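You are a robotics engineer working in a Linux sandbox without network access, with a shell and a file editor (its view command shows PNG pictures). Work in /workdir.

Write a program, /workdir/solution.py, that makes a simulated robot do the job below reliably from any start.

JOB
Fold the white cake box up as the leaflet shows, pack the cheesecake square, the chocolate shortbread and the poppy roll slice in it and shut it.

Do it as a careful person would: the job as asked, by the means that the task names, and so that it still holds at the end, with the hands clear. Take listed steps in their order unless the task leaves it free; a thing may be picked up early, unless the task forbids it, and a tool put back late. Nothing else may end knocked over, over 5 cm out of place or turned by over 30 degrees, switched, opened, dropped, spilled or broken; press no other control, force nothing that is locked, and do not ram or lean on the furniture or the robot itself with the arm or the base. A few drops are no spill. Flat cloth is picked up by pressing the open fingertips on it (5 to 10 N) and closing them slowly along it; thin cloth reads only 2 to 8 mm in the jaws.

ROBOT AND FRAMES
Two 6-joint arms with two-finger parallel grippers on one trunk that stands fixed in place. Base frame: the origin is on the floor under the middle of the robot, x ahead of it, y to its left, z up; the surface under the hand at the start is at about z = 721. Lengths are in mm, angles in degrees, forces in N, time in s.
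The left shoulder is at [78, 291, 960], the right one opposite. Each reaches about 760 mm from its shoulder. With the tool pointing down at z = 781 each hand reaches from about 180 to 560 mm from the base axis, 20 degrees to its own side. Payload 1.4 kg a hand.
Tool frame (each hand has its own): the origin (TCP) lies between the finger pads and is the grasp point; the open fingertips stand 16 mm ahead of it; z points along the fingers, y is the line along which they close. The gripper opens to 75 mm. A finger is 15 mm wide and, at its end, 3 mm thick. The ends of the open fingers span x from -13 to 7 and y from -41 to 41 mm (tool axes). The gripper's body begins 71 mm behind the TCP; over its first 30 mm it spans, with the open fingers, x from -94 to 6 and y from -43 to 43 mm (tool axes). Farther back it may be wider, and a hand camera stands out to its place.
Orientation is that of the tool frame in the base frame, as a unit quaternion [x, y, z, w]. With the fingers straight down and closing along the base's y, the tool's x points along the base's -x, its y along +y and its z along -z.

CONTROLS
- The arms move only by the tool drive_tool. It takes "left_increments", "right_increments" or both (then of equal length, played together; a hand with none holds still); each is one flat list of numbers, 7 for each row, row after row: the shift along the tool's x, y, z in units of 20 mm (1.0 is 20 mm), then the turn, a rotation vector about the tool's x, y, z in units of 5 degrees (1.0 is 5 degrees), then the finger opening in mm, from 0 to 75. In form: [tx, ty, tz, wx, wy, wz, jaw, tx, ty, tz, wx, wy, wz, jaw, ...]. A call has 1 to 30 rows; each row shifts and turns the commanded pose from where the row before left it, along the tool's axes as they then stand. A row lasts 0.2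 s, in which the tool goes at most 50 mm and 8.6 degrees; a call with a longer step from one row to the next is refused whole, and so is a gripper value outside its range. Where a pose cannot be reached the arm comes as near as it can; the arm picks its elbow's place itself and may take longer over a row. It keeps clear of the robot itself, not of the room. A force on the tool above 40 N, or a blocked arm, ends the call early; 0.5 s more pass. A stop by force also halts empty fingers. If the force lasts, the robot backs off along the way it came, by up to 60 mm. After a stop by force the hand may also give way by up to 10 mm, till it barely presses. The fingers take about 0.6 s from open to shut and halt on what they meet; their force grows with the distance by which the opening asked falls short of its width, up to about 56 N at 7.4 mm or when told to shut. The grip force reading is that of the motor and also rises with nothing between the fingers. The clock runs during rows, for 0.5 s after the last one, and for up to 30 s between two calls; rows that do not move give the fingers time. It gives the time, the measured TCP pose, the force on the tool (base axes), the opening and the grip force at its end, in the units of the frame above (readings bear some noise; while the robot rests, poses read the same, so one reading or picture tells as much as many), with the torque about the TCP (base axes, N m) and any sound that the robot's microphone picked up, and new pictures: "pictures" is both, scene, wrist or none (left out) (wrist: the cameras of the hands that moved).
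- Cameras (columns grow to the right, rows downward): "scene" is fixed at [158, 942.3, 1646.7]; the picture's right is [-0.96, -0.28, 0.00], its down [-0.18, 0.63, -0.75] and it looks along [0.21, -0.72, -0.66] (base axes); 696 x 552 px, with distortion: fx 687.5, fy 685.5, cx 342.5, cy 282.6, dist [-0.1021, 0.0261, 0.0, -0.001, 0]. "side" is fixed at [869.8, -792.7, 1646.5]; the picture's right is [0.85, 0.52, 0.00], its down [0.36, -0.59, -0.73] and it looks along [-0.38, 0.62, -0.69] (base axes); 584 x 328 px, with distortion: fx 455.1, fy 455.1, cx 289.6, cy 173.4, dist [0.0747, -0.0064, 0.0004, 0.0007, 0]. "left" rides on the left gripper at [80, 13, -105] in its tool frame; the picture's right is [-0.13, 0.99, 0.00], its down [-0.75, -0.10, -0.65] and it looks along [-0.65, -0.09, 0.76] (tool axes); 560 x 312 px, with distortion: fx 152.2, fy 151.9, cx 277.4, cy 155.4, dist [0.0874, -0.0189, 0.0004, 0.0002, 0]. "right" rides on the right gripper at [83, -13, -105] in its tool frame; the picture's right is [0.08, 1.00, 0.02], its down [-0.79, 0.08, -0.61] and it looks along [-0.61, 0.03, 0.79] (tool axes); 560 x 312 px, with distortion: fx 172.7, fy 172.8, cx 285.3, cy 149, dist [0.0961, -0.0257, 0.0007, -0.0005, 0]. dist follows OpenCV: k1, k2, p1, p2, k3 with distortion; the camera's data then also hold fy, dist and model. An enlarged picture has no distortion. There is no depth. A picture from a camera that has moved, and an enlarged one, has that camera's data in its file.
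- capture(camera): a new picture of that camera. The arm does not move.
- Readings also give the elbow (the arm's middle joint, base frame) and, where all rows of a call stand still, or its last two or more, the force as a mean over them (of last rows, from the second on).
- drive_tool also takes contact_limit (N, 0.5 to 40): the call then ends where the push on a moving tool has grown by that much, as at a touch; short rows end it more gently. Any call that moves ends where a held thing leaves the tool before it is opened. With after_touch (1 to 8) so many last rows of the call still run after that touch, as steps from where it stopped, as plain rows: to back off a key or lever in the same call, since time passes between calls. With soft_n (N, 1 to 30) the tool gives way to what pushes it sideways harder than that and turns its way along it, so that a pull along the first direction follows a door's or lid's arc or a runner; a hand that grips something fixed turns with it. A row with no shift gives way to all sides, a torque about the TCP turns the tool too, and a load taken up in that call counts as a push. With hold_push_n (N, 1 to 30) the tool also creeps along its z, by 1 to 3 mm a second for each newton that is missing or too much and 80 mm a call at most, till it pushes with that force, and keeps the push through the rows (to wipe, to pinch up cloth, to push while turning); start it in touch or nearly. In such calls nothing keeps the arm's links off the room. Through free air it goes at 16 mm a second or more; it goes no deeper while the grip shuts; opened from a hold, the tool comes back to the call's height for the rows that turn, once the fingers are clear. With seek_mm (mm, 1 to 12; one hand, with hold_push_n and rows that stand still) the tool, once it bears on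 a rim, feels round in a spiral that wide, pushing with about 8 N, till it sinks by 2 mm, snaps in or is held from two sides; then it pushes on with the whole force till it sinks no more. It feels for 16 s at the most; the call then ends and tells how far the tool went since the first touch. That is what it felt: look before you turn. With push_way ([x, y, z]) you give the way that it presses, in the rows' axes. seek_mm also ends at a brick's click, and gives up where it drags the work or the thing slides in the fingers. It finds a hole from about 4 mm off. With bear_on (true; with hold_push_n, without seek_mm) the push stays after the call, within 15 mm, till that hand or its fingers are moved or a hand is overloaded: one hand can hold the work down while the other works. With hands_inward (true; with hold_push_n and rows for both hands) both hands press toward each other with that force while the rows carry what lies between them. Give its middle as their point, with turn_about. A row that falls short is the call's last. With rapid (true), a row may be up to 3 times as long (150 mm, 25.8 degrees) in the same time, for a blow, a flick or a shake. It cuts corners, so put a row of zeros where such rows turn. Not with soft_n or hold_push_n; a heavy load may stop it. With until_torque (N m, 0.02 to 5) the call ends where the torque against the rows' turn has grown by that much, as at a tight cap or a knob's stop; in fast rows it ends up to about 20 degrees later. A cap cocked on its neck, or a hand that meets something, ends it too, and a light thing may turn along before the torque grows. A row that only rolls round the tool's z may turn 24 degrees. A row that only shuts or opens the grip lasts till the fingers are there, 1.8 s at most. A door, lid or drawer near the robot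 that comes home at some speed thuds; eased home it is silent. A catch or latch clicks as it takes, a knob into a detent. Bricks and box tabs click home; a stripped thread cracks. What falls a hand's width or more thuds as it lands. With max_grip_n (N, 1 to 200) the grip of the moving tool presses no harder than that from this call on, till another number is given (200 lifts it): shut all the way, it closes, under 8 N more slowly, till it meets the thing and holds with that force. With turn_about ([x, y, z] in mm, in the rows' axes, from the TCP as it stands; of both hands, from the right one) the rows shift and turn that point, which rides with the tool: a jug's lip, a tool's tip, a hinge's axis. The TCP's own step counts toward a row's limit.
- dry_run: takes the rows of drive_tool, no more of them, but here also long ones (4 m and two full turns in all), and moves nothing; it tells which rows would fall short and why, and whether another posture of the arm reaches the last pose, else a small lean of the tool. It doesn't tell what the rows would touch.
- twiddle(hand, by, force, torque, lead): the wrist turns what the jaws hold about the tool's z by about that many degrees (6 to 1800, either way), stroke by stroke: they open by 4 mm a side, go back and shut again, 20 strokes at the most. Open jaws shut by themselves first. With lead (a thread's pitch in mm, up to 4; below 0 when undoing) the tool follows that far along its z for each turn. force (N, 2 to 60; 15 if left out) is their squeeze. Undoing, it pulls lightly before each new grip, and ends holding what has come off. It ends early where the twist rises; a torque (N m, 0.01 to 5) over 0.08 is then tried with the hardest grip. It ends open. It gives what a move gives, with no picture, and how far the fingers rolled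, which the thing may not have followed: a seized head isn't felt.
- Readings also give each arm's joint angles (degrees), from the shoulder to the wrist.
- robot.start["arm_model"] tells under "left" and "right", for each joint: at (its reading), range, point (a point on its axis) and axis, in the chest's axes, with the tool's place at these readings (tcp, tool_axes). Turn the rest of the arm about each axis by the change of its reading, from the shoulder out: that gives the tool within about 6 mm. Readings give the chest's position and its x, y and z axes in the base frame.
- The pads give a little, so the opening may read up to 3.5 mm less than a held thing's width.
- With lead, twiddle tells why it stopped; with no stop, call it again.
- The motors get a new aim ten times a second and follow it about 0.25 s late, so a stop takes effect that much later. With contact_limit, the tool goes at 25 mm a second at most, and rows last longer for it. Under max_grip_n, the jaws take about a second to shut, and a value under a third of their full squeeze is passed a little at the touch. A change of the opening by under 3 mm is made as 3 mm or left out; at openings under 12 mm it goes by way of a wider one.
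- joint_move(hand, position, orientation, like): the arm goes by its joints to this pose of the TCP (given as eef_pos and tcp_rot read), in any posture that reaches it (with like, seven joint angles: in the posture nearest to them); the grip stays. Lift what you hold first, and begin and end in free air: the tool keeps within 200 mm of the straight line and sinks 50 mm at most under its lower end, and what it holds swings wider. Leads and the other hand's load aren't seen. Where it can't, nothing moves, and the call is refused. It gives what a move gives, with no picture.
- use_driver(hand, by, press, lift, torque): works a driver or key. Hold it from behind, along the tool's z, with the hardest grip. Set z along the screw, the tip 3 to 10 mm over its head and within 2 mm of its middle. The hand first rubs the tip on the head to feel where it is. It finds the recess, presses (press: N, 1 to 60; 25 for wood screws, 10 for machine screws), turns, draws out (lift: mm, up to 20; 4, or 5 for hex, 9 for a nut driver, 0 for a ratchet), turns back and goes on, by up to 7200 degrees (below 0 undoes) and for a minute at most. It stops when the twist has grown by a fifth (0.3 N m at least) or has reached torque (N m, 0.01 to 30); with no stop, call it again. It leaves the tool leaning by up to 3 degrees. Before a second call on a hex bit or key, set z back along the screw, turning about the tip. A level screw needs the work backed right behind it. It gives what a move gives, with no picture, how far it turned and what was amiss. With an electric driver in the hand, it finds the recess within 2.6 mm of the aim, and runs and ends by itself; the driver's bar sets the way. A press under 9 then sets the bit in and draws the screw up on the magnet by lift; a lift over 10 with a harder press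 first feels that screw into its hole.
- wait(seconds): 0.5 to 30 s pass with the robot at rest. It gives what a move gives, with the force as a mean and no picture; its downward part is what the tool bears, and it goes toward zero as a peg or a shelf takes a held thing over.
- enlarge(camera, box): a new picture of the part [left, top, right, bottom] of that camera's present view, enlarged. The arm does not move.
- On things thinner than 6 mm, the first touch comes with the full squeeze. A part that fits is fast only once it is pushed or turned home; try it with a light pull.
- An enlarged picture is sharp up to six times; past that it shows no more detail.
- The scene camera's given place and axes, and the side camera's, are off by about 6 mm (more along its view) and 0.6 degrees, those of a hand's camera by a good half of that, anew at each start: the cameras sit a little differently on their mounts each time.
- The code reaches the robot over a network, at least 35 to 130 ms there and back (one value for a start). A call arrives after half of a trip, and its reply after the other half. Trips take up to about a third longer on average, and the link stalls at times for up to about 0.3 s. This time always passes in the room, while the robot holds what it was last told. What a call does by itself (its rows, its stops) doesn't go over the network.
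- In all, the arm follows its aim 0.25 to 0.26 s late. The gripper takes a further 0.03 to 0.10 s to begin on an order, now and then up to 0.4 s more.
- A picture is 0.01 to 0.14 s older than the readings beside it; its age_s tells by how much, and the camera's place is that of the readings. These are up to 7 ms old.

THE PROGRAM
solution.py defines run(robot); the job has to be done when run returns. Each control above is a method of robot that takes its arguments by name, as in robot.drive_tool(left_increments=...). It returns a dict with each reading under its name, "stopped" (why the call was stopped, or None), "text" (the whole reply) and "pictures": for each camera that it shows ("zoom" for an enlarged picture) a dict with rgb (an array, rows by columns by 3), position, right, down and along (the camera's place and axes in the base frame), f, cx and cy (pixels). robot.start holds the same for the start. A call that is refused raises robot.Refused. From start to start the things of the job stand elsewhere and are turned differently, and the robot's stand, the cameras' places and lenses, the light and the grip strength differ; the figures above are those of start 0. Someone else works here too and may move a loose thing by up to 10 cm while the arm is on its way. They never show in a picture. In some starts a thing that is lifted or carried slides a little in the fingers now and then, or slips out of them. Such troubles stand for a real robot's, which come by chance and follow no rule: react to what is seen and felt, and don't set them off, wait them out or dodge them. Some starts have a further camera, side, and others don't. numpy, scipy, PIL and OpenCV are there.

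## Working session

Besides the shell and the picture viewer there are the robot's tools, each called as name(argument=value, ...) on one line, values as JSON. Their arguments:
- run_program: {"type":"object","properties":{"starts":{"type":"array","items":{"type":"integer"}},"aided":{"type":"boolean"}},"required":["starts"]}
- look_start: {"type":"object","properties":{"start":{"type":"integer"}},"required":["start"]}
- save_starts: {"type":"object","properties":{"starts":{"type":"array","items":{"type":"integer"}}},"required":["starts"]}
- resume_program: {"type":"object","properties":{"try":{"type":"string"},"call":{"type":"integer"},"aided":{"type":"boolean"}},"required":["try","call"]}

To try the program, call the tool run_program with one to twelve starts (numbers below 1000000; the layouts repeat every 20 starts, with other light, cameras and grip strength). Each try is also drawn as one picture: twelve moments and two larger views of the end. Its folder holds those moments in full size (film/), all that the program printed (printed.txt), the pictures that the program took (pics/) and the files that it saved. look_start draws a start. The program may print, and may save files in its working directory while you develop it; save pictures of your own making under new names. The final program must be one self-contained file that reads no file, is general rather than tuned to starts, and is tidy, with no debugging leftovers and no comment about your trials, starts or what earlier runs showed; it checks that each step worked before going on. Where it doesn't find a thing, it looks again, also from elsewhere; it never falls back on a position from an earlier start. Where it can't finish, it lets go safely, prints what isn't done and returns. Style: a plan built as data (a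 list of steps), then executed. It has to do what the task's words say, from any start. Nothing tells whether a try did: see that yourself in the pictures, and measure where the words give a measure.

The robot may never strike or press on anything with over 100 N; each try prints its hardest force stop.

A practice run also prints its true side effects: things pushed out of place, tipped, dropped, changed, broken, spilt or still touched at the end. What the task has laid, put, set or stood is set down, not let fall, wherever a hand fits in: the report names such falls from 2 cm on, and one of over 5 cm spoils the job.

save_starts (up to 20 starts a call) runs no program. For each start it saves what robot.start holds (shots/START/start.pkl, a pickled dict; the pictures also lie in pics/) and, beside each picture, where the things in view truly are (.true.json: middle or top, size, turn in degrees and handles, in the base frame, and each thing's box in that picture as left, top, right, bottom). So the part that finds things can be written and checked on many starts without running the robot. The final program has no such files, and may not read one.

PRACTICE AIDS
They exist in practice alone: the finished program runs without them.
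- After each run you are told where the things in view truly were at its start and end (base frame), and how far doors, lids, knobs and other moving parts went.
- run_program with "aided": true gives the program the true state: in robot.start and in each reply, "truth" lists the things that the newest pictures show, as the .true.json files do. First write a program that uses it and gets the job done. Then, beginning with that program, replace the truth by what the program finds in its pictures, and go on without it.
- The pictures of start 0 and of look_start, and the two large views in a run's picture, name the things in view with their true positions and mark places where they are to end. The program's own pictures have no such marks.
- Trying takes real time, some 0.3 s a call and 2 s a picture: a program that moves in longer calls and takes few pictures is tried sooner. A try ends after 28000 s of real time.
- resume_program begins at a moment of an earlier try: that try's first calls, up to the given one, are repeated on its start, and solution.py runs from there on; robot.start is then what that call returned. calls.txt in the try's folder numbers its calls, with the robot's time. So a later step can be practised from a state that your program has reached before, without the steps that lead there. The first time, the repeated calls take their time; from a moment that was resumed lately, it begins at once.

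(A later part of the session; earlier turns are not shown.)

run_program(starts=[34,35,36,37,38,39], aided=true)

```text
start 34: the program ran to its end; ended at 714 s after 455 calls; force stops 0; side effects: none; picture: runs/056_start34/film.png
truly, at the start (base frame, mm): white cake box middle [285.0, 33.0, 718.0], turned 175.0 degrees; cheesecake square middle [354.0, -326.0, 729.0], turned 157.0 degrees; white cake box inside top [285.0, 32.0, 719.0], turned 175.0 degrees; chocolate shortbread middle [449.0, -127.0, 729.0], turned 170.0 degrees; poppy roll slice middle [483.0, 89.0, 727.0], turned -56.0 degrees; white cake box left lid wing middle [366.0, -207.0, 718.0], turned to 0.0 degrees (shut 90.0, open 0.0); white cake box lid middle [263.0, -194.0, 718.0], turned to 0.0 degrees (shut 90.0, open 0.0); white cake box left back ear middle [385.0, -92.0, 718.0], turned to 0.0 degrees (shut 90.0, open 0.0); white cake box back wall middle [274.0, -82.0, 718.0], turned to -0.0 degrees (shut 90.0, open 0.0); white cake box lid flap middle [253.0, -301.0, 718.0], turned to 0.0 degrees (shut 90.0, open 0.0); white cake box right lid wing middle [160.0, -188.0, 718.0], turned to 0.0 degrees (shut 90.0, open 0.0); white cake box front wall middle [296.0, 148.0, 718.0], turned to -0.0 degrees (shut 90.0, open 0.0); white cake box wall top middle [299.0, 176.0, 718.0], turned to -0.0 degrees (shut 90.0, open 0.0); white cake box inner wall middle [301.0, 204.0, 718.0], turned to -0.0 degrees (shut 90.0, open 0.0); white cake box left front ear middle [407.0, 138.0, 718.0], turned to -0.0 degrees (shut 90.0, open 0.0); white cake box right back ear middle [163.0, -71.0, 718.0], turned to 0.0 degrees (shut 90.0, open 0.0)
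truly, at the end (base frame, mm): white cake box middle [273.0, 109.0, 719.0], turned -174.0 degrees; cheesecake square middle [354.0, -326.0, 729.0], turned 157.0 degrees; white cake box inside top [273.0, 108.0, 720.0], turned -174.0 degrees; chocolate shortbread middle [455.0, -130.0, 729.0], turned 168.0 degrees; poppy roll slice middle [504.0, 78.0, 727.0], turned -49.0 degrees; white cake box lid flap middle [305.0, -216.0, 777.0], turned to 1.2 degrees (shut 90.0, open 0.0); white cake box wall top middle [264.0, 196.0, 771.0], turned to 88.3 degrees (shut 90.0, open 0.0); white cake box front wall middle [264.0, 198.0, 745.0], turned to 89.5 degrees (shut 90.0, open 0.0); white cake box inner wall middle [264.0, 193.0, 745.0], turned to 90.9 degrees (shut 90.0, open 0.0); white cake box left front ear middle [320.0, 202.0, 744.0], turned to 89.6 degrees (shut 90.0, open 0.0); white cake box right lid wing middle [192.0, -128.0, 745.0], turned to -0.4 degrees (shut 90.0, open 0.0); white cake box lid middle [295.0, -114.0, 744.0], turned to 17.3 degrees (shut 90.0, open 0.0); white cake box left side middle [358.0, 117.0, 745.0], turned to 90.4 degrees (shut 90.0, open 0.0); white cake box right side middle [187.0, 101.0, 745.0], turned to 90.4 degrees (shut 90.0, open 0.0); white cake box left lid wing middle [398.0, -107.0, 745.0], turned to 0.1 degrees (shut 90.0, open 0.0); white cake box left back ear middle [339.0, 28.0, 744.0], turned to 90.6 degrees (shut 90.0, open 0.0)
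truly, parts that move: white cake box left lid wing turns from 90 (shut) to 0 (open) degrees: 0 at the start, 0 to 0.1 on the way, 0.1 at the end; white cake box lid turns from 90 (shut) to 0 (open) degrees: 0 at the start, -1.8 to 25.4 on the way, 17.3 at the end; white cake box left back ear turns from 90 (shut) to 0 (open) degrees: 0 at the start, -29.8 to 155.8 on the way, 90.6 at the end; white cake box back wall turns from 90 (shut) to 0 (open) degrees: -0 at the start, -5.6 to 0.8 on the way, -0 at the end; white cake box lid flap turns from 90 (shut) to 0 (open) degrees: 0 at the start, 0 to 2.5 on the way, 1.2 at the end; white cake box right lid wing turns from 90 (shut) to 0 (open) degrees: 0 at the start, -2.2 to 0.2 on the way, -0.4 at the end; white cake box front wall turns from 90 (shut) to 0 (open) degrees: -0 at the start, -0 to 90.5 on the way, 89.5 at the end; white cake box wall top turns from 90 (shut) to 0 (open) degrees: -0 at the start, -0 to 102.7 on the way, 88.3 at the end
Trouble on trying to raise the back wall and the lid: the lid has not come up
Trouble on trying to raise the back wall and the lid: the lid has not come up
Trouble on trying to raise the back wall and the lid: the lid has not come up
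Stopped, since the lid has not come up. Not done: raise the back wall and the lid; prise the far wing off the table; stand the far wing up; crease the far wing square; prise the near wing off the table; stand the near wing up; crease the near wing square; prise the flap off the table; stand the flap up; pack the cheesecake square; pack the chocolate shortbread; pack the poppy roll slice; shut the lid

start 35: the program ran to its end; ended at 1079 s after 682 calls; force stops 0; side effects: none; picture: runs/056_start35/film.png
truly, at the start (base frame, mm): white cake box middle [363.0, 201.0, 714.0], turned -180.0 degrees; cheesecake square middle [538.0, -24.0, 725.0], turned 103.0 degrees; white cake box inside top [364.0, 199.0, 715.0], turned -180.0 degrees; chocolate shortbread middle [562.0, 144.0, 725.0], turned 160.0 degrees; poppy roll slice middle [539.0, 266.0, 725.0], turned 116.0 degrees; white cake box front wall middle [363.0, 316.0, 714.0], turned to -0.0 degrees (shut 90.0, open 0.0); white cake box wall top middle [363.0, 345.0, 714.0], turned to -0.0 degrees (shut 90.0, open 0.0); white cake box inner wall middle [363.0, 373.0, 714.0], turned to -0.0 degrees (shut 90.0, open 0.0); white cake box right front ear middle [251.0, 316.0, 714.0], turned to -0.0 degrees (shut 90.0, open 0.0); white cake box right lid wing middle [262.0, -31.0, 714.0], turned to 0.0 degrees (shut 90.0, open 0.0); white cake box right side middle [251.0, 200.0, 714.0], turned to 0.0 degrees (shut 90.0, open 0.0); white cake box lid middle [365.0, -27.0, 714.0], turned to 0.0 degrees (shut 90.0, open 0.0); white cake box left front ear middle [475.0, 318.0, 714.0], turned to -0.0 degrees (shut 90.0, open 0.0); white cake box right back ear middle [252.0, 85.0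, 714.0], turned to 0.0 degrees (shut 90.0, open 0.0); white cake box back wall middle [364.0, 85.0, 714.0], turned to -0.0 degrees (shut 90.0, open 0.0); white cake box left side middle [476.0, 201.0, 714.0], turned to 0.0 degrees (shut 90.0, open 0.0)
truly, at the end (base frame, mm): white cake box middle [368.0, 164.0, 714.0], turned -176.0 degrees; cheesecake square middle [416.0, 126.0, 727.0], turned 98.0 degrees; white cake box inside top [368.0, 162.0, 715.0], turned -176.0 degrees; chocolate shortbread middle [339.0, 127.0, 725.0], turned -177.0 degrees; poppy roll slice middle [362.0, 195.0, 725.0], turned -7.0 degrees; white cake box right front ear middle [306.0, 247.0, 740.0], turned to 89.6 degrees (shut 90.0, open 0.0); white cake box wall top middle [362.0, 251.0, 766.0], turned to 88.7 degrees (shut 90.0, open 0.0); white cake box front wall middle [362.0, 253.0, 740.0], turned to 89.5 degrees (shut 90.0, open 0.0); white cake box inner wall middle [362.0, 248.0, 741.0], turned to 90.5 degrees (shut 90.0, open 0.0); white cake box lid flap middle [362.0, 245.0, 740.0], turned to 86.3 degrees (shut 90.0, open 0.0); white cake box right lid wing middle [286.0, 156.0, 743.0], turned to 90.9 degrees (shut 90.0, open 0.0); white cake box right side middle [282.0, 158.0, 740.0], turned to 90.8 degrees (shut 90.0, open 0.0); white cake box left front ear middle [418.0, 254.0, 740.0], turned to 89.6 degrees (shut 90.0, open 0.0); white cake box lid middle [368.0, 158.0, 764.0], turned to 93.6 degrees (shut 90.0, open 0.0); fork middle [426.0, -494.0, 759.0], turned 15.0 degrees; white cake box left lid wing middle [449.0, 167.0, 743.0], turned to 93.1 degrees (shut 90.0, open 0.0)
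truly, parts that move: white cake box front wall turns from 90 (shut) to 0 (open) degrees: -0 at the start, -0 to 90.4 on the way, 89.5 at the end; white cake box wall top turns from 90 (shut) to 0 (open) degrees: -0 at the start, -0 to 100.5 on the way, 88.7 at the end; white cake box inner wall turns from 90 (shut) to 0 (open) degrees: -0 at the start, -0 to 106.5 on the way, 90.5 at the end; white cake box right front ear turns from 90 (shut) to 0 (open) degrees: -0 at the start, -24.2 to 159.2 on the way, 89.6 at the end; white cake box right lid wing turns from 90 (shut) to 0 (open) degrees: 0 at the start, 0 to 154.6 on the way, 90.9 at the end; white cake box right side turns from 90 (shut) to 0 (open) degrees: 0 at the start, 0 to 151.2 on the way, 90.8 at the end; white cake box lid turns from 90 (shut) to 0 (open) degrees: 0 at the start, -3 to 93.6 on the way, 93.6 at the end; white cake box left front ear turns from 90 (shut) to 0 (open) degrees: -0 at the start, -28.3 to 160.5 on the way, 89.6 at the end
The box is folded, packed and shut.

start 36: the program ran to its end; ended at 218 s after 113 calls; force stops 0; side effects: none; picture: runs/056_start36/film.png
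truly, at the start (base frame, mm): white cake box middle [301.0, -9.0, 721.0], turned 166.0 degrees; cheesecake square middle [494.0, 203.0, 732.0], turned -166.0 degrees; white cake box inside top [301.0, -10.0, 722.0], turned 166.0 degrees; chocolate shortbread middle [518.0, 101.0, 731.0], turned -164.0 degrees; poppy roll slice middle [534.0, -28.0, 732.0], turned -141.0 degrees; white cake box back wall middle [273.0, -121.0, 721.0], turned to -0.0 degrees (shut 90.0, open 0.0); white cake box inner wall middle [343.0, 157.0, 721.0], turned to -0.0 degrees (shut 90.0, open 0.0); white cake box wall top middle [336.0, 130.0, 721.0], turned to -0.0 degrees (shut 90.0, open 0.0); white cake box right front ear middle [221.0, 131.0, 721.0], turned to -0.0 degrees (shut 90.0, open 0.0); white cake box front wall middle [329.0, 103.0, 721.0], turned to -0.0 degrees (shut 90.0, open 0.0); white cake box right back ear middle [165.0, -93.0, 721.0], turned to 0.0 degrees (shut 90.0, open 0.0); white cake box right side middle [192.0, 18.0, 721.0], turned to 0.0 degrees (shut 90.0, open 0.0); white cake box left back ear middle [381.0, -148.0, 721.0], turned to 0.0 degrees (shut 90.0, open 0.0); white cake box lid middle [245.0, -230.0, 721.0], turned to 0.0 degrees (shut 90.0, open 0.0); white cake box left side middle [410.0, -37.0, 721.0], turned to -0.0 degrees (shut 90.0, open 0.0); white cake box right lid wing middle [144.0, -208.0, 721.0], turned to 0.0 degrees (shut 90.0, open 0.0)
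truly, at the end (base frame, mm): white cake box middle [301.0, -9.0, 721.0], turned 166.0 degrees; cheesecake square middle [494.0, 203.0, 732.0], turned -166.0 degrees; white cake box inside top [301.0, -10.0, 722.0], turned 166.0 degrees; chocolate shortbread middle [518.0, 101.0, 731.0], turned -164.0 degrees; poppy roll slice middle [534.0, -28.0, 732.0], turned -141.0 degrees; white cake box lid flap middle [219.0, -335.0, 721.0], turned to 0.0 degrees (shut 90.0, open 0.0); white cake box left lid wing middle [344.0, -259.0, 721.0], turned to 0.0 degrees (shut 90.0, open 0.0); white cake box lid middle [245.0, -230.0, 721.0], turned to 0.0 degrees (shut 90.0, open 0.0); fork middle [270.0, -555.0, 766.0], turned 4.0 degrees; white cake box right lid wing middle [144.0, -208.0, 721.0], turned to 0.0 degrees (shut 90.0, open 0.0); white cake box inner wall middle [343.0, 157.0, 721.0], turned to -0.0 degrees (shut 90.0, open 0.0); white cake box right front ear middle [221.0, 131.0, 721.0], turned to -0.0 degrees (shut 90.0, open 0.0); white cake box back wall middle [273.0, -121.0, 721.0], turned to -0.0 degrees (shut 90.0, open 0.0); white cake box wall top middle [336.0, 130.0, 721.0], turned to -0.0 degrees (shut 90.0, open 0.0); white cake box left back ear middle [381.0, -148.0, 721.0], turned to 0.0 degrees (shut 90.0, open 0.0); white cake box front wall middle [329.0, 103.0, 721.0], turned to -0.0 degrees (shut 90.0, open 0.0)
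truly, parts that move: white cake box back wall turns from 90 (shut) to 0 (open) degrees: -0 at the start, -0 to -0 on the way, -0 at the end; white cake box inner wall turns from 90 (shut) to 0 (open) degrees: -0 at the start, -0 to -0 on the way, -0 at the end; white cake box wall top turns from 90 (shut) to 0 (open) degrees: -0 at the start, -0 to -0 on the way, -0 at the end; white cake box right front ear turns from 90 (shut) to 0 (open) degrees: -0 at the start, -0 to -0 on the way, -0 at the end; white cake box front wall turns from 90 (shut) to 0 (open) degrees: -0 at the start, -0 to -0 on the way, -0 at the end; white cake box right back ear turns from 90 (shut) to 0 (open) degrees: 0 at the start, 0 to 0 on the way, 0 at the end; white cake box right side turns from 90 (shut) to 0 (open) degrees: 0 at the start, 0 to 0 on the way, 0 at the end; white cake box left back ear turns from 90 (shut) to 0 (open) degrees: 0 at the start, 0 to 0 on the way, 0 at the end
Trouble on trying to find the blank: out of reach
Trouble on trying to find the blank: out of reach
Trouble on trying to find the blank: out of reach
Stopped, since out of reach. Not done: find the blank; prise the far side off the table; stand the far side up; crease the far side square; prise the near side off the table; stand the near side up; crease the near side square; turn the far front ear in; turn the near front ear in; roll the front wall over the ears; turn the far back ear in; turn the near back ear in; raise the back wall and the lid; prise the far wing off the table; stand the far wing up; crease the far wing square; prise the near wing off the table; stand the near wing up; crease the near wing square; prise the flap off the table; stand the flap up; pack the cheesecake square; pack the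 chocolate shortbread; pack the poppy roll slice; shut the lid

start 37: the program ran to its end; ended at 1187 s after 748 calls; force stops 1, the hardest at 40 N; side effects: none; picture: runs/056_start37/film.png
truly, at the start (base frame, mm): white cake box middle [394.0, 118.0, 723.0], turned -176.0 degrees; cheesecake square middle [617.0, 191.0, 736.0], turned 112.0 degrees; white cake box inside top [394.0, 117.0, 724.0], turned -176.0 degrees; chocolate shortbread middle [591.0, 285.0, 733.0], turned 96.0 degrees; poppy roll slice middle [621.0, -96.0, 733.0], turned 0.0 degrees; white cake box right lid wing middle [307.0, -120.0, 723.0], turned to 0.0 degrees (shut 90.0, open 0.0); white cake box right back ear middle [290.0, -4.0, 723.0], turned to 0.0 degrees (shut 90.0, open 0.0); white cake box lid middle [409.0, -109.0, 723.0], turned to 0.0 degrees (shut 90.0, open 0.0); white cake box back wall middle [402.0, 3.0, 723.0], turned to -0.0 degrees (shut 90.0, open 0.0); white cake box lid flap middle [417.0, -217.0, 723.0], turned to 0.0 degrees (shut 90.0, open 0.0); white cake box left lid wing middle [513.0, -106.0, 723.0], turned to 0.0 degrees (shut 90.0, open 0.0); white cake box right side middle [282.0, 111.0, 723.0], turned to 0.0 degrees (shut 90.0, open 0.0); white cake box right front ear middle [274.0, 227.0, 723.0], turned to -0.0 degrees (shut 90.0, open 0.0); white cake box left back ear middle [513.0, 11.0, 723.0], turned to 0.0 degrees (shut 90.0, open 0.0); white cake box front wall middle [386.0, 234.0, 723.0], turned to -0.0 degrees (shut 90.0, open 0.0); white cake box wall top middle [384.0, 262.0, 723.0], turned to -0.0 degrees (shut 90.0, open 0.0)
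truly, at the end (base frame, mm): white cake box middle [366.0, 167.0, 723.0], turned 178.0 degrees; cheesecake square middle [397.0, 132.0, 736.0], turned 87.0 degrees; white cake box inside top [366.0, 166.0, 724.0], turned 178.0 degrees; chocolate shortbread middle [330.0, 135.0, 735.0], turned 86.0 degrees; poppy roll slice middle [362.0, 200.0, 735.0], turned 48.0 degrees; white cake box right front ear middle [313.0, 257.0, 748.0], turned to 89.6 degrees (shut 90.0, open 0.0); white cake box wall top middle [369.0, 255.0, 775.0], turned to 87.0 degrees (shut 90.0, open 0.0); white cake box lid flap middle [369.0, 249.0, 754.0], turned to 87.7 degrees (shut 90.0, open 0.0); white cake box front wall middle [369.0, 257.0, 749.0], turned to 89.5 degrees (shut 90.0, open 0.0); white cake box inner wall middle [369.0, 252.0, 750.0], turned to 92.1 degrees (shut 90.0, open 0.0); white cake box right lid wing middle [285.0, 169.0, 755.0], turned to 94.2 degrees (shut 90.0, open 0.0); white cake box right side middle [281.0, 170.0, 749.0], turned to 91.4 degrees (shut 90.0, open 0.0); white cake box lid middle [366.0, 162.0, 775.0], turned to 92.1 degrees (shut 90.0, open 0.0); white cake box left front ear middle [426.0, 253.0, 749.0], turned to 89.6 degrees (shut 90.0, open 0.0); fork middle [379.0, -491.0, 769.0], turned 6.0 degrees; white cake box left lid wing middle [446.0, 163.0, 755.0], turned to 96.9 degrees (shut 90.0, open 0.0)
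truly, parts that move: white cake box right lid wing turns from 90 (shut) to 0 (open) degrees: 0 at the start, 0 to 162.7 on the way, 94.2 at the end; white cake box right back ear turns from 90 (shut) to 0 (open) degrees: 0 at the start, -22.4 to 159.4 on the way, 91.8 at the end; white cake box lid turns from 90 (shut) to 0 (open) degrees: 0 at the start, -2.9 to 92.1 on the way, 92.1 at the end; white cake box back wall turns from 90 (shut) to 0 (open) degrees: -0 at the start, -13.3 to 90.5 on the way, 87.8 at the end; white cake box lid flap turns from 90 (shut) to 0 (open) degrees: 0 at the start, 0 to 119.9 on the way, 87.7 at the end; white cake box left lid wing turns from 90 (shut) to 0 (open) degrees: 0 at the start, 0 to 163.9 on the way, 96.9 at the end; white cake box right side turns from 90 (shut) to 0 (open) degrees: 0 at the start, 0 to 150.4 on the way, 91.4 at the end; white cake box right front ear turns from 90 (shut) to 0 (open) degrees: -0 at the start, -22 to 160.5 on the way, 89.6 at the end
Trouble on trying to prise the near side off the table: stopped in row 1 (left hand): the force on the tool passed its limit at 40 N (the readings are from after the stop); the commanded pose is now the measured one
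The box is folded, packed and shut.

start 38: the program ran to its end; ended at 732 s after 494 calls; force stops 0; side effects: none; picture: runs/056_start38/film.png
truly, at the start (base frame, mm): white cake box middle [264.0, 30.0, 728.0], turned -174.0 degrees; cheesecake square middle [507.0, 130.0, 741.0], turned -83.0 degrees; white cake box inside top [264.0, 29.0, 729.0], turned -174.0 degrees; chocolate shortbread middle [518.0, 38.0, 738.0], turned -92.0 degrees; poppy roll slice middle [504.0, -137.0, 738.0], turned -94.0 degrees; white cake box back wall middle [277.0, -85.0, 728.0], turned to -0.0 degrees (shut 90.0, open 0.0); white cake box left back ear middle [388.0, -72.0, 728.0], turned to 0.0 degrees (shut 90.0, open 0.0); white cake box lid middle [289.0, -196.0, 728.0], turned to 0.0 degrees (shut 90.0, open 0.0); white cake box left lid wing middle [392.0, -188.0, 728.0], turned to 0.0 degrees (shut 90.0, open 0.0); white cake box front wall middle [251.0, 145.0, 728.0], turned to -0.0 degrees (shut 90.0, open 0.0); white cake box left front ear middle [362.0, 158.0, 728.0], turned to -0.0 degrees (shut 90.0, open 0.0); white cake box wall top middle [248.0, 173.0, 728.0], turned to -0.0 degrees (shut 90.0, open 0.0); white cake box inner wall middle [245.0, 201.0, 728.0], turned to -0.0 degrees (shut 90.0, open 0.0); white cake box right back ear middle [166.0, -96.0, 728.0], turned to 0.0 degrees (shut 90.0, open 0.0); white cake box left side middle [375.0, 43.0, 728.0], turned to 0.0 degrees (shut 90.0, open 0.0); white cake box right lid wing middle [187.0, -211.0, 728.0], turned to 0.0 degrees (shut 90.0, open 0.0)
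truly, at the end (base frame, mm): white cake box middle [347.0, 147.0, 728.0], turned 176.0 degrees; cheesecake square middle [507.0, 130.0, 741.0], turned -83.0 degrees; white cake box inside top [347.0, 145.0, 729.0], turned 176.0 degrees; chocolate shortbread middle [518.0, 38.0, 738.0], turned -92.0 degrees; poppy roll slice middle [514.0, -138.0, 738.0], turned -93.0 degrees; white cake box right front ear middle [297.0, 238.0, 753.0], turned to 89.6 degrees (shut 90.0, open 0.0); white cake box wall top middle [354.0, 234.0, 780.0], turned to 87.5 degrees (shut 90.0, open 0.0); white cake box front wall middle [354.0, 236.0, 754.0], turned to 89.5 degrees (shut 90.0, open 0.0); white cake box inner wall middle [353.0, 231.0, 755.0], turned to 91.7 degrees (shut 90.0, open 0.0); white cake box lid flap middle [321.0, -188.0, 728.0], turned to 1.2 degrees (shut 90.0, open 0.0); fork middle [282.0, -540.0, 774.0], turned 7.0 degrees; white cake box right side middle [261.0, 153.0, 754.0], turned to 90.6 degrees (shut 90.0, open 0.0); white cake box left front ear middle [410.0, 229.0, 754.0], turned to 89.6 degrees (shut 90.0, open 0.0); white cake box left side middle [433.0, 140.0, 754.0], turned to 89.6 degrees (shut 90.0, open 0.0); white cake box right lid wing middle [226.0, -76.0, 728.0], turned to 0.7 degrees (shut 90.0, open 0.0); white cake box right back ear middle [282.0, 66.0, 753.0], turned to 93.6 degrees (shut 90.0, open 0.0)
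truly, parts that move: white cake box back wall turns from 90 (shut) to 0 (open) degrees: -0 at the start, -4.3 to 31.3 on the way, 0.2 at the end; white cake box left back ear turns from 90 (shut) to 0 (open) degrees: 0 at the start, -29 to 160.2 on the way, 93.4 at the end; white cake box lid turns from 90 (shut) to 0 (open) degrees: 0 at the start, -3 to 11.1 on the way, -0.2 at the end; white cake box left lid wing turns from 90 (shut) to 0 (open) degrees: 0 at the start, 0 to 161.2 on the way, 94.6 at the end; white cake box front wall turns from 90 (shut) to 0 (open) degrees: -0 at the start, -0 to 90.3 on the way, 89.5 at the end; white cake box left front ear turns from 90 (shut) to 0 (open) degrees: -0 at the start, -28.5 to 160 on the way, 89.6 at the end; white cake box wall top turns from 90 (shut) to 0 (open) degrees: -0 at the start, -0 to 101.9 on the way, 87.5 at the end; white cake box inner wall turns from 90 (shut) to 0 (open) degrees: -0 at the start, -0 to 107.9 on the way, 91.7 at the end
Trouble on trying to prise the near wing off the table: out of reach
Trouble on trying to prise the near wing off the table: out of reach
Trouble on trying to prise the near wing off the table: out of reach
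Trouble on trying to prise the near wing off the table: out of reach
Trouble on trying to prise the near wing off the table: out of reach
Trouble on trying to prise the near wing off the table: out of reach
Stopped, since out of reach. Not done: prise the near wing off the table; stand the near wing up; crease the near wing square; prise the flap off the table; stand the flap up; pack the cheesecake square; pack the chocolate shortbread; pack the poppy roll slice; shut the lid

start 39: the program ran to its end; ended at 1090 s after 712 calls; force stops 0; side effects: none; picture: runs/056_start39/film.png
truly, at the start (base frame, mm): white cake box middle [411.0, 54.0, 728.0], turned -178.0 degrees; cheesecake square middle [595.0, 161.0, 739.0], turned -83.0 degrees; white cake box inside top [411.0, 52.0, 729.0], turned -178.0 degrees; chocolate shortbread middle [609.0, -47.0, 739.0], turned -102.0 degrees; poppy roll slice middle [600.0, -125.0, 740.0], turned -172.0 degrees; white cake box right back ear middle [302.0, -65.0, 728.0], turned to 0.0 degrees (shut 90.0, open 0.0); white cake box right front ear middle [295.0, 167.0, 728.0], turned to -0.0 degrees (shut 90.0, open 0.0); white cake box wall top middle [406.0, 198.0, 728.0], turned to -0.0 degrees (shut 90.0, open 0.0); white cake box front wall middle [407.0, 169.0, 728.0], turned to -0.0 degrees (shut 90.0, open 0.0); white cake box inner wall middle [405.0, 226.0, 728.0], turned to -0.0 degrees (shut 90.0, open 0.0); white cake box back wall middle [414.0, -62.0, 728.0], turned to -0.0 degrees (shut 90.0, open 0.0); white cake box right lid wing middle [314.0, -181.0, 728.0], turned to 0.0 degrees (shut 90.0, open 0.0); white cake box lid middle [418.0, -174.0, 728.0], turned to 0.0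 degrees (shut 90.0, open 0.0); white cake box right side middle [299.0, 50.0, 728.0], turned to 0.0 degrees (shut 90.0, open 0.0); white cake box left front ear middle [519.0, 173.0, 728.0], turned to -0.0 degrees (shut 90.0, open 0.0); white cake box left back ear middle [526.0, -58.0, 728.0], turned to 0.0 degrees (shut 90.0, open 0.0)
truly, at the end (base frame, mm): white cake box middle [366.0, 167.0, 728.0], turned -174.0 degrees; cheesecake square middle [403.0, 135.0, 740.0], turned -84.0 degrees; white cake box inside top [366.0, 166.0, 729.0], turned -174.0 degrees; chocolate shortbread middle [329.0, 123.0, 739.0], turned -174.0 degrees; poppy roll slice middle [357.0, 197.0, 740.0], turned -119.0 degrees; white cake box wall top middle [358.0, 254.0, 780.0], turned to 86.0 degrees (shut 90.0, open 0.0); white cake box right front ear middle [301.0, 248.0, 754.0], turned to 89.6 degrees (shut 90.0, open 0.0); white cake box lid flap middle [358.0, 248.0, 759.0], turned to 87.9 degrees (shut 90.0, open 0.0); white cake box front wall middle [357.0, 256.0, 754.0], turned to 89.5 degrees (shut 90.0, open 0.0); white cake box inner wall middle [358.0, 251.0, 755.0], turned to 93.2 degrees (shut 90.0, open 0.0); white cake box right lid wing middle [284.0, 157.0, 760.0], turned to 91.0 degrees (shut 90.0, open 0.0); white cake box left front ear middle [414.0, 259.0, 754.0], turned to 89.6 degrees (shut 90.0, open 0.0); white cake box right side middle [281.0, 158.0, 754.0], turned to 90.6 degrees (shut 90.0, open 0.0); white cake box lid middle [367.0, 161.0, 781.0], turned to 91.9 degrees (shut 90.0, open 0.0); fork middle [296.0, -575.0, 773.0], turned 0.0 degrees; white cake box left lid wing middle [447.0, 173.0, 760.0], turned to 93.8 degrees (shut 90.0,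 open 0.0)
truly, parts that move: white cake box right back ear turns from 90 (shut) to 0 (open) degrees: 0 at the start, -23.7 to 159.6 on the way, 89.5 at the end; white cake box right front ear turns from 90 (shut) to 0 (open) degrees: -0 at the start, -23.3 to 160.2 on the way, 89.6 at the end; white cake box wall top turns from 90 (shut) to 0 (open) degrees: -0 at the start, -0 to 101.3 on the way, 86 at the end; white cake box front wall turns from 90 (shut) to 0 (open) degrees: -0 at the start, -0 to 90.4 on the way, 89.5 at the end; white cake box inner wall turns from 90 (shut) to 0 (open) degrees: -0 at the start, -0 to 106.6 on the way, 93.2 at the end; white cake box back wall turns from 90 (shut) to 0 (open) degrees: -0 at the start, -2.6 to 90.5 on the way, 87.7 at the end; white cake box right lid wing turns from 90 (shut) to 0 (open) degrees: 0 at the start, 0 to 156.4 on the way, 91 at the end; white cake box lid turns from 90 (shut) to 0 (open) degrees: 0 at the start, -2.9 to 91.9 on the way, 91.9 at the end
The box is folded, packed and shut.
```

```bash
cd /workdir; for d in runs/056*; do echo $d; grep -E "PRINT|END" $d/log.txt | cut -c1-170; done
```

```text
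runs/056_start34
PRINT Trouble on trying to raise the back wall and the lid: the lid has not come up
PRINT Trouble on trying to raise the back wall and the lid: the lid has not come up
PRINT Trouble on trying to raise the back wall and the lid: the lid has not come up
PRINT Stopped, since the lid has not come up. Not done: raise the back wall and the lid; prise the far wing off the table; stand the far wing up; crease the far wing squa
END 455 box[273,109,719]y6t0 sF=90 sN=90 feF=90 feN=90 beF=91 beN=92 fw=90 wt=88 iw=91 lid=17 fl=1  t713 cpu32
runs/056_start35
PRINT The box is folded, packed and shut.
END 682 box[368,164,714]y4t0 sF=91 sN=91 feF=90 feN=90 beF=90 beN=90 fw=90 wt=89 iw=90 bw=88 lid=94 wF=93 wN=91 fl=86  t1079 cpu34
runs/056_start36
PRINT Trouble on trying to find the blank: out of reach
PRINT Trouble on trying to find the blank: out of reach
PRINT Trouble on trying to find the blank: out of reach
PRINT Stopped, since out of reach. Not done: find the blank; prise the far side off the table; stand the far side up; crease the far side square; prise the near side off 
END 113 box[301,-9,721]y-14t0  t217 cpu32
runs/056_start37
PRINT Trouble on trying to prise the near side off the table: stopped in row 1 (left hand): the force on the tool passed its limit at 40 N (the readings are from after th
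PRINT The box is folded, packed and shut.
END 748 box[366,167,723]y-2t0 sF=90 sN=91 feF=90 feN=90 beF=90 beN=92 fw=90 wt=87 iw=92 bw=88 lid=92 wF=97 wN=94 fl=88  t1187 cpu43
runs/056_start38
PRINT Trouble on trying to prise the near wing off the table: out of reach
PRINT Trouble on trying to prise the near wing off the table: out of reach
PRINT Trouble on trying to prise the near wing off the table: out of reach
PRINT Trouble on trying to prise the near wing off the table: out of reach
PRINT Trouble on trying to prise the near wing off the table: out of reach
PRINT Trouble on trying to prise the near wing off the table: out of reach
PRINT Stopped, since out of reach. Not done: prise the near wing off the table; stand the near wing up; crease the near wing square; prise the flap off the table; stand t
END 494 box[347,147,728]y-4t0 sF=90 sN=91 feF=90 feN=90 beF=93 beN=94 fw=90 wt=88 iw=92 wF=95 wN=1 fl=1  t731 cpu28
runs/056_start39
PRINT The box is folded, packed and shut.
END 712 box[366,167,728]y6t0 sF=89 sN=91 feF=90 feN=90 beF=90 beN=90 fw=90 wt=86 iw=93 bw=87 lid=92 wF=94 wN=91 fl=88  t1089 cpu59
```

```bash
cd /workdir; cp -r src old/src_056; ./lg 056_start34; ./lg 056_start34 385 415 t; ./lg 056_start36 20 45 t | cut -c1-260
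```

```text
056_start34
#0 find blank cal [284.2 38.6 716.9 -4.4] [cheesecake square chocolate shortbread poppy roll slice] #58 box[285,33,718]y-5t0
#58 prise far side table [(L (0.35 1 14))] #77 box[280,33,718]y-5t0 sF=1
#77 prise far side table [(L (0.7 1 20))] #95 box[277,33,719]y-4t0 sF=14
#95 prise far side table [(L (0.7 1 20))] #113 box[273,32,718]y-4t0 sF=32
#113 stand far side up [(L (0.35 1 20))] #127 box[273,34,718]y-5t0 sF=71
#127 crease far side square [(L (0.35 1 24))] #141 box[274,37,719]y-6t0 sF=90 feF=-10 feN=1 beF=-10 fw=1
#141 prise near side table move 3 12 [336. 140. -11.] #154 box[338,132,719]y-12t0 [(L (-0.7 1 20))] #174 box[355,126,719]y-15t0
#174 prise near side table [(L (0 1 20))] #192 box[372,120,718]y-17t0 sN=14
#192 prise near side table [(L (0 1 20))] #211 box[380,116,718]y-18t0 sN=32 fw=0
#211 stand near side up [(L (0 1 20))] #225 box[377,109,719]y-19t0 sF=89 sN=70 fw=1 bw=-1
#225 crease near side square [(L (0.35 1 24))] #239 box[377,107,719]y-19t0 sF=90 sN=88 feN=-5 beN=-6 fw=0 bw=0
#239 turn far front ear in move 3 12 [336. 140. -11.] #252 box[335,135,718]y-12t0 [(L (19 186 -1 0)) (R ((0 -180) 260 -15))] #273 box[335,135,719]y-12t0 sF=89 feF=93
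#273 turn near front ear in [(L (18 0 -1 0)) (R ((0 -180) 240 -15))] #293 feN=94
#293 roll front wall over ears [(L (180 0)) (R (far side -15 -0.8 -1))] #321 box[334,131,719]y-12t0 sF=92 sN=89 feF=90 feN=90 fw=90 wt=88 iw=92
#321 turn far back ear in merit 8 [(L (15 174 1 4)) (R ((0 -290) 280 -45))] #340 box[331,134,719]y-12t0 beF=92 bw=-1 lid=1
#340 turn near back ear in move 3 11.9 [362. 158. -16.] #354 box[366,154,719]y-17t0 beF=91 wt=87 bw=0 merit 11.9 [(L (14 0 1 4)) (R ((45 -290) 180 0))] #359 lid=0 #373 box[362,154,719]y-16t0 sN=90 beN=93 bw=-1 lid=1
#373 raise back wall and lid move 3 9 [251. 108. 8.] #387 box[257,108,719]y7t0 beN=92 bw=0 merit 9.4 [(R (180 0)) (L (front wall 15 -0.55 1))] #392 lid=0 #403 box[261,105,719]y9t1 sF=91 wt=88 bw=-2 lid=14 fl=2 PRINT Trouble on trying to raise back wall and lid: lid has not come up #409 box[263,103,718]y7t0 bw=0 lid=16
#409 raise back wall and lid merit 8.5 [(R (180 0)) (L (front wall 15 -0.55 1))] #414 fl=1 #425 box[270,104,719]y7t0 sF=90 wt=89 iw=91 bw=-2 PRINT Trouble on trying to raise back wall and lid: lid has not come up #431 box[273,103,718]y6t0 wt=88 bw=0 lid=17
#431 raise back wall and lid merit 8.5 [(R (180 0)) (L (front wall 0 -0.55 1))] #436 bw=1 #447 box[273,109,719]y6t0 wt=89 iw=92 bw=0 PRINT Trouble on trying to raise back wall and lid: lid has not come up #453 wt=88 iw=91 PRINT Stopped since lid has not come up. Not done: raise back wall and lid; prise far wing table; stand far wing up; crease far wing square; prise near wing table; stand near wing up; crease near wing
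END 455 box[273,109,719]y6t0 sF=90 sN=90 feF=90 feN=90 beF=91 beN=92 fw=90 wt=88 iw=91 lid=17 fl=1 t713
056_start34 #387 box[257,108,719]y7t0 beN=92 bw=0 merit 9.4 [(R (180 0)) (L (front wall 15 -0.55 1))]
#388 l[46 92 72] e[-2 3 -1] w43.9
#389 r[-1 -394 84] e[-1 1 -1] w0 g44 lid=0 #392 lid=0
#393 l[45 92 31] e[-3 2 13] w43.6
#394 l[42 88 29] e[-6 -2 11] w5.9 g60 box[258,106,720]y7t1 sF=91 wt=88
#395 r[-0 -376 14] e[-0 -1 -0] w0 g43 box[257,106,720]y7t1
#396 l[42 93 30] e[-6 -0 12] w5.9 g60 box[258,108,737]y7t12 bw=16 lid=-2
#397 r[-0 -321 71] e[-0 -2 -6] w0 g44 bw=22 lid=4 wN=-2 fl=2
#398 l[41 88 30] e[-7 -2 12] w5.6 g60 box[257,106,721]y7t1 bw=14 lid=11
#399 r[-0 -55 239] e[-0 -1 -1] w0 g44 box[261,105,720]y9t1 bw=-2 lid=14 #403 box[261,105,719]y9t1 sF=91 wt=88 bw=-2 lid=14 fl=2 PRINT Trouble on trying to raise back wall and lid: lid has not come up
#404 l[43 90 29] e[-5 -1 11] w19.8 box[262,102,719]y8t0 bw=0 lid=15 wN=0
#405 l[54 91 93] e[-4 0 -3] w19.8 box[263,103,718]y7t0 lid=16
#406 r[-6 -51 239] e[-0 -1 -1] w0 g44 #409 box[263,103,718]y7t0 bw=0 lid=16
#409 raise back wall and lid merit 8.5 [(R (180 0)) (L (front wall 15 -0.55 1))]
#410 l[47 91 73] e[-1 1 0] w43.6
#411 r[-1 -393 86] e[-1 2 1] w0 g44 fl=1 #414 fl=1
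#415 l[45 91 30] e[-3 1 12] w43.6 box[263,103,719]y7t0
056_start36
#20 l[29 -122 77] e[-2 -1 -4] w75
#22 l[-5 137 92] e[-1 -2 -3] w75
#24 l[42 -6 94] e[2 -1 1] w75
#26 l[42 55 152] e[-1 -2 -1] w75
#28 l[13 185 80] e[-1 -2 -0] w75
#30 l[-119 331 188] e[-1 -1 -1] w75
#31 r[21 -317 169] e[3 -7 6] w75 {R hand out of reach approached as far as arm can: "row 8 (row 8: arm would PRINT Trouble on trying to find blank: out of reach
#34 l[-120 331 188] e[0 -1 -0] w75
#35 r[21 -317 169] e[0 -0 -0] w75 #38 box[301,-9,721]y-14t0
#38 find blank
#39 r[3 -62 940] e[-1 -0 1] w75
#41 r[41 -329 913] e[1 2 -1] w75
#43 l[-31 75 939] e[-2 1 -0] w75
#45 l[-124 327 915] e[1 -2 1] w75
```

```bash
cd /workdir && ./lg 056_start38 300; grep -h "out of reach" runs/056_start38/log.txt | head -2 | cut -c1-300; grep -n "reach" runs/056_start38/calls.txt | head -3 | cut -c1-400; ls runs/056_start38 | head -20
```

```text
056_start38 #302 box[357,122,728]y-3t0 sN=91 beN=94
#302 raise back wall and lid move 3 12 [355. 181. 0.] #316 box[349,187,728]y1t0 bw=0 [(R (180 -30)) (L (front wall 0 0 1))] #321 lid=0 #332 box[353,191,729]y2t1 iw=92 bw=90 lid=10 fl=2 #345 box[353,193,728]y2t0 iw=91 bw=1 lid=0 fl=1
#345 prise far wing table move 4.7 11.7 [356. 132. -3.] #359 box[350,141,728]y-3t0 iw=92 bw=0 merit 11.1 [(R (0.35 -1 9))] #378 box[348,142,728]y-4t0 wF=10
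#378 prise far wing table [(R (0.35 -1 9))] #396 box[346,143,728]y-5t0 beF=93 wF=31
#396 stand far wing up [(R (0.35 -1 14))] #410 box[350,146,728]y-5t0 wF=71 wN=1
#410 crease far wing square [(R (0 -1 0))] #424 box[347,147,728]y-4t0 wF=95
#424 prise near wing table merit 9.4 [(R (-0.35 1 9))] PRINT Trouble on trying to prise near wing table: out of reach
#438 prise near wing table merit 9.4 [(R (-0.35 1 9))] PRINT Trouble on trying to prise near wing table: out of reach
#447 prise near wing table merit 9.4 [(R (-0.35 1 9))] PRINT Trouble on trying to prise near wing table: out of reach
#461 prise near wing table merit 9.4 [(R (-0.35 1 9))] PRINT Trouble on trying to prise near wing table: out of reach
#470 prise near wing table merit 9.4 [(R (-0.35 1 9))] PRINT Trouble on trying to prise near wing table: out of reach
#484 prise near wing table merit 9.4 [(R (-0.35 1 9))] PRINT Trouble on trying to prise near wing table: out of reach PRINT Stopped since out of reach. Not done: prise near wing table; stand near wing up; crease near wing square; prise flap table; stand flap up; pack cheesecake square; pack chocolate shortbread; pack
END 494 box[347,147,728]y-4t0 sF=90 sN=91 feF=90 feN=90 beF=93 beN=94 fw=90 wt=88 iw=92 wF=95 wN=1 fl=1 t731
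    #429 r[-100 -230 64] e[-1 3 48] w75.0  {'right hand out of reach, approached as far as the arm can': "row 1 (row 1: the arm would
PRINT Trouble on trying to prise the near wing off the table: out of reach
calls.txt
d.pkl
film
film.png
log.txt
pics
printed.txt
solution.py
```

```bash
cd /workdir && ./lg 056_start38 425 447 t | cut -c1-200; sed -n '31p;429p' runs/056_start36/calls.txt | cut -c1-300;  sed -n '429p' runs/056_start38/calls.txt | cut -c1-300; for s in 35 37 39; do ./lg 056_start$s | grep -E "^#" | sed -E 's/#[0-9]+ //g; s/box\[[^ ]*//g' | cut -c1-130 | awk '{printf "%s | ", $0} END{print ""}' | cut -c1-3300; done
```

```text
056_start38
#425 r[-101 -231 66] e[-1 -4 -2] w75
#429 r[-100 -230 64] e[-1 3 48] w75 {R hand out of reach approached as far as arm can: "row 1 (row 1: arm would PRINT Trouble on trying to prise near wing table: out of reach
#433 l[-107 189 190] e[0 -0 0] w43.6
#434 r[-96 -230 70] e[-5 -1 -4] w75
#435 r[-94 -225 151] e[-0 -2 -3] w75
#438 prise near wing table merit 9.4 [(R (-0.35 1 9))]
#439 r[-99 -227 74] e[0 -0 6] w75 {R hand out of reach approached as far as arm can: "row 4 (row 4: arm would PRINT Trouble on trying to prise near wing table: out of reach
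#442 l[-107 189 190] e[0 -0 -0] w43.6
#443 r[-100 -228 74] e[1 -1 -0] w75
#444 r[-103 -222 151] e[0 -1 -3] w75
#447 prise near wing table merit 9.4 [(R (-0.35 1 9))]
31 63.6 s drive_tool
429 677.6 s drive_tool
find blank cal [369.9 200.8 712.8 0.8] [cheesecake square chocolate shortbread poppy roll slice]  | prise far side table merit 11.8 [(L (-0.7 -1 20))]  sF=8 | prise far side table [(L (-0.7 -1 20))]  sF=29 | stand far side up [(L (-0.35 1 20))]  sF=71 | crease far side square [(L (0 1 0))]  sF=90 feF=-10 beF=-10 | prise near side table [(L (0 1 20))]  sN=10 | prise near side table [(L (0 1 20))]  sF=89 sN=27 | stand near side up [(L (0 1 20))]  sN=68 | crease near side square [(L (0 1 12))]  sN=88 feN=-8 beN=-8 | turn far front ear in [(L (14 195 -1 4)) (R ((0 -180) 140 0))]  feF=94 | turn near front ear in [(L (18 12 -1 0)) (R ((0 -115) 180 -15))]  feN=93 | roll front wall over ears [(L (180 0)) (R (near side -15 0.8 1))]  sF=90 sN=92 feF=90 feN=90 fw=90 wt=89 iw=90 | turn far back ear in merit 9 [(L (15 174 1 4)) (R ((-45 -290) 240 -30))]  sF=91 beF=90 bw=-1 | turn near back ear in [(L (18 -12 1 0)) (R ((0 -290) 180 -15))]  sN=91 beN=94 bw=0 | raise back wall and lid [(R (180 -30)) (L (front wall 0 0 1))]  wt=90 iw=91 bw=89 lid=10 fl=2  wt=89 iw=90 bw=0 lid=0 fl=1 | prise far wing table [(R (-0.7 1 20))]  wF=16 | prise far wing table [(R (-0.7 1 27))]  wF=26 | stand far wing up merit 10 [(R (-0.7 1 27))]  beN=93 wF=71 wN=1 | crease far wing square [(R (-0.35 -1 0))]  lid=-1 wF=73 | crease far wing square [(R (-0.35 -1 0))]  bw=1 wF=93 | prise near wing table move 3 12 [363. 129. 9.]  [(R (-0.35 -1 20))]  bw=0 lid=0 wN=17 | prise near wing table [(R (0 -1 20))]  wN=26 | stand near wing up [(R (0 -1 20))]  beF=89 wN=69 | crease near wing square move 3 12 [370. 130.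 -0.]  [(R (0.7 1 -12))]  wN=72 | crease near wing square [(R (0.7 -1 12))]  | crease near wing square [(R (0.7 -1 12))]  wN=91 | prise flap table [(R (0.35 -1 9))]  fl=15 | prise flap table [(R (0.7 -1 9))]  beN=92 fl=26 | stand flap up [(R (0.7 -1 14))]  fl=66 | pack cheesecake square picks [(9.6 L 40) (9.6 R 40)] merit 11.4 pack R 28 28 inspect 0.6 [ 0.5 -2.2 0. ] -2.3 | pack chocolate shortbread picks [(8.6 L 40) (8.6 L 44)] merit 11.8 pack L 12 12 inspect 0.4 [0.5 0.3 0. ] -0.4 | pack poppy roll slice picks [(8.6 L 40) (8.6 L 40)] merit 11.5 pack L 24 24 inspect 0.6 [1.3 1.2 0. ] -0 | shut lid merit 10 [(R (180 -30)) (L (front wall 0 0 1)) (L (180 0)) (L (180 15))]  wt=90 iw=91 bw=89 lid=9  wt=89 iw=90 bw=90 lid= | 
find blank cal [394.3 123.2 724. 4.7] [cheesecake square chocolate shortbread poppy roll slice]  | prise far side table [(L (0 -1 20))]  sF=4 | prise far side table [(L (0 -1 20))]  sF=23 | prise far side table [(L (0 -1 20))]  sF=38 | stand far side up [(L (0.35 -1 20))]  sF=70 beN=1 | crease far side square [(L (0 1 0))]  sF=90 feF=-11 beF=-12 | prise near side table move 3 12 [385. 131. -2.]  merit 8.4 [(L (-0.7 1 20))]  sN=13 | prise near side table [(L (-0.35 1 20))]  sN=24 | prise near side table [(L (0 1 20))] | l[-68 -12 10] e[9 -8 11] w68.6  sF=89 sN=28 {stopped: stopped in row 1 (L hand): force on tool passed its limit at 40 N PRINT Trou | stand near side up [(L (0 1 20))]  sN=69 beN=0 | crease near side square move 6.4 12 [370. 130. -0.]  sF=90 sN=68 [(L (-0.35 1 12))]  sN=88 feN=-7 beN=-7 | turn far front ear in [(L (19 186 -1 0)) (R ((0 -180) 140 -15))] sF=89 feF=94 | turn near front ear in [(L (16 12 -1 2)) (R ((0 -115) 180 -15))]  feF=93 feN=94 | roll front wall over ears [(L (180 0)) (R (near side -15 0.8 1))]  sF=90 sN=92 feF=90 feN=90 fw=90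 wt=88 iw=91 | turn far back ear in merit 9.3 [(L (15 174 1 4)) (R ((-45 -290) 240 -30))]  beF=88 bw=-1 fl=1 | turn near back ear in merit 11.9 [(L (18 0 1 0)) (R ((45 -290) 200 15))]  beN=94 | raise back wall and lid move 3 6.9 [354. 188. 7.]  beN=93 bw=0 move 7 12 [321. 164. 23.]  iw=92 [(R (180 -30)) (L (front wall 0 -0 | prise far wing table move 3 12 [370. 130. -0.]  [(R (0 1 20))]  wF=17 | prise far wing table [(R (0 1 20))]  wF=41 | stand far wing up [(R (0 1 20))]  wF=70 | crease far wing square [(R (0 -1 0))]  wF=97 | prise near wing table sN=91 move 3 12 [391. 141. 5.]  merit 11.6 [(R (-0.35 -1 27))]  wN=14 | prise near wing table [(R (0 -1 20))]  wN=34 | stand near wing up [(R (0 -1 20))]  wN=69 | crease near wing square move 3.8 12 [370. 130. -0.]  beN=92 [(R (0.35 1 -12))]  wN=94 | prise flap table [(R (0.35 -1 9))]  fl=16 | prise flap table [(R (0.7 -1 9))]  fl=34 | stand flap up [(R (0.7 -1 14))]  beF=87 fl=66 | pack cheesecake square picks [(8.6 L 40) (8.6 L 44)] merit 11.5 pack L 24 24 inspect 0.7 [-0.6 1.1 0. ] 1.5 | pack chocolate shortbread picks [(8.6 L 40) (8.6 L 44)] merit 10.7 pack L 24 16 inspect 0.5 [-2.5 1.7 0. ] -1.6 | pack poppy roll slice picks [(9.4 R 36) (9.4 R 40)] merit 11.3 pack R 36 36 inspect 0.8 [-3.5 -2.9 0. ] 0 | shut lid merit 9.4 [(R (180 0)) (L (front wall 0 0 1)) (L (180 0)) (L (180 15))]  wt=88 iw=93 bw=88 lid=8  wt=87 iw=92 bw=90  beF= | 
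find blank cal [414.1 48.9 728.5 1.1] [cheesecake square chocolate shortbread poppy roll slice]  | prise far side table move 6 12 [370. 130. -0.]  [(L (0 -1 20))]  sF=14 | prise far side table [(L (0 -1 20))]  sF=30 | stand far side up [(L (0 -1 20))]  sF=70 beF=-1 beN=1 | crease far side square [(L (0 1 0))]  sF=90 feF=-10 feN=1 beF=-10 fw=1 | prise near side table move 3 12 [381. 134. -3.]  merit 9.6 [(L (-0.35 -1 9))]  | prise near side table [(L (-0.35 1 20))]  sF=89 sN=11 | prise near side table [(L (0 1 20))]  sN=27 | stand near side up [(L (0 1 20))]  sN=68 beN=-1 fw=0 | crease near side square [(L (0 1 24))]  sN=88 feN=-7 beN=-7 | turn far front ear in [(L (18 186 -1 0)) (R ((0 -180) 140 -15))] feF=94 | turn near front ear in [(L (18 12 -1 0)) (R ((0 -115) 180 -15))] feN=94 | roll front wall over ears [(L (180 0)) (R (near side -15 0.8 1))]  sN=92 feF=90 feN=90 fw=90 wt=88 iw=91 | turn far back ear in move 3.2 10.7 [383. 179. -9.]  iw=92 merit 8.9 [(L (16 174 1 2)) (R ((0 -290) 240 -45))]  beF=94 | turn near back ear in [(L (18 -12 1 0)) (R ((0 -290) 180 -15))] sN=91 beN=94 bw=-1 lid=1 | raise back wall and lid move 3 11 [369. 131. 0.]  wt=87 bw=0 [(R (180 -15)) (L (front wall 0 0 1))] lid=0  beN=93 iw=93 bw=91 lid= | prise far wing table [(R (0 1 20))]  bw=-2 wF=15 | prise far wing table [(R (0 1 20))]  lid=2 wF=37 | stand far wing up [(R (-0.35 1 20))]  beF=93 lid=1 wF=70 | crease far wing square [(R (0 -1 0))]  bw=-3 lid=2 wF=94 wN=1 | prise near wing table move 3 12 [370. 130. -0.]  wt=86 bw=-1 [(R (0.7 -1 20))]  bw=-2 | prise near wing table [(R (0.35 -1 20))]  wN=16 | prise near wing table [(R (0 -1 20))]  wN=39 | stand near wing up [(R (0 -1 20))]  lid=1 wN=69 | crease near wing square [(R (0 -1 24))]  bw=-1 wN=91 | prise flap table [(R (0.7 -1 9))]  bw=-2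 fl=17 | prise flap table [(R (0.7 -1 9))]  beN=92 fl=25 | stand flap up [(R (0.35 -1 9))]  fl=66 | pack cheesecake square picks [(8.6 L 40) (8.6 L 44)] merit 11.6 pack L 20 20 inspect 0.5 [-4.4 1.1 0. ] -0.4  bw=0 | pack chocolate shortbread picks [(7.7 R 40) (7.6 R 44)] merit 8.5 pack R 48 24 inspect 0.4 [-2.3 0.9 0. ] 3.7 | pack poppy roll slice picks [(8.6 R 40) (8.6 R 40)] merit 11.3 pack R 36 36 inspect 0.6 [-2.2 -1.1 0. ] 0 | shut lid merit 10 [(R (180 -30)) (L (front wall 0 0 1)) (L (180 0)) (L (180 15))]  wt=87 bw=87 lid=12  wt=86 bw=89  beF=90 beN=90  | 
```

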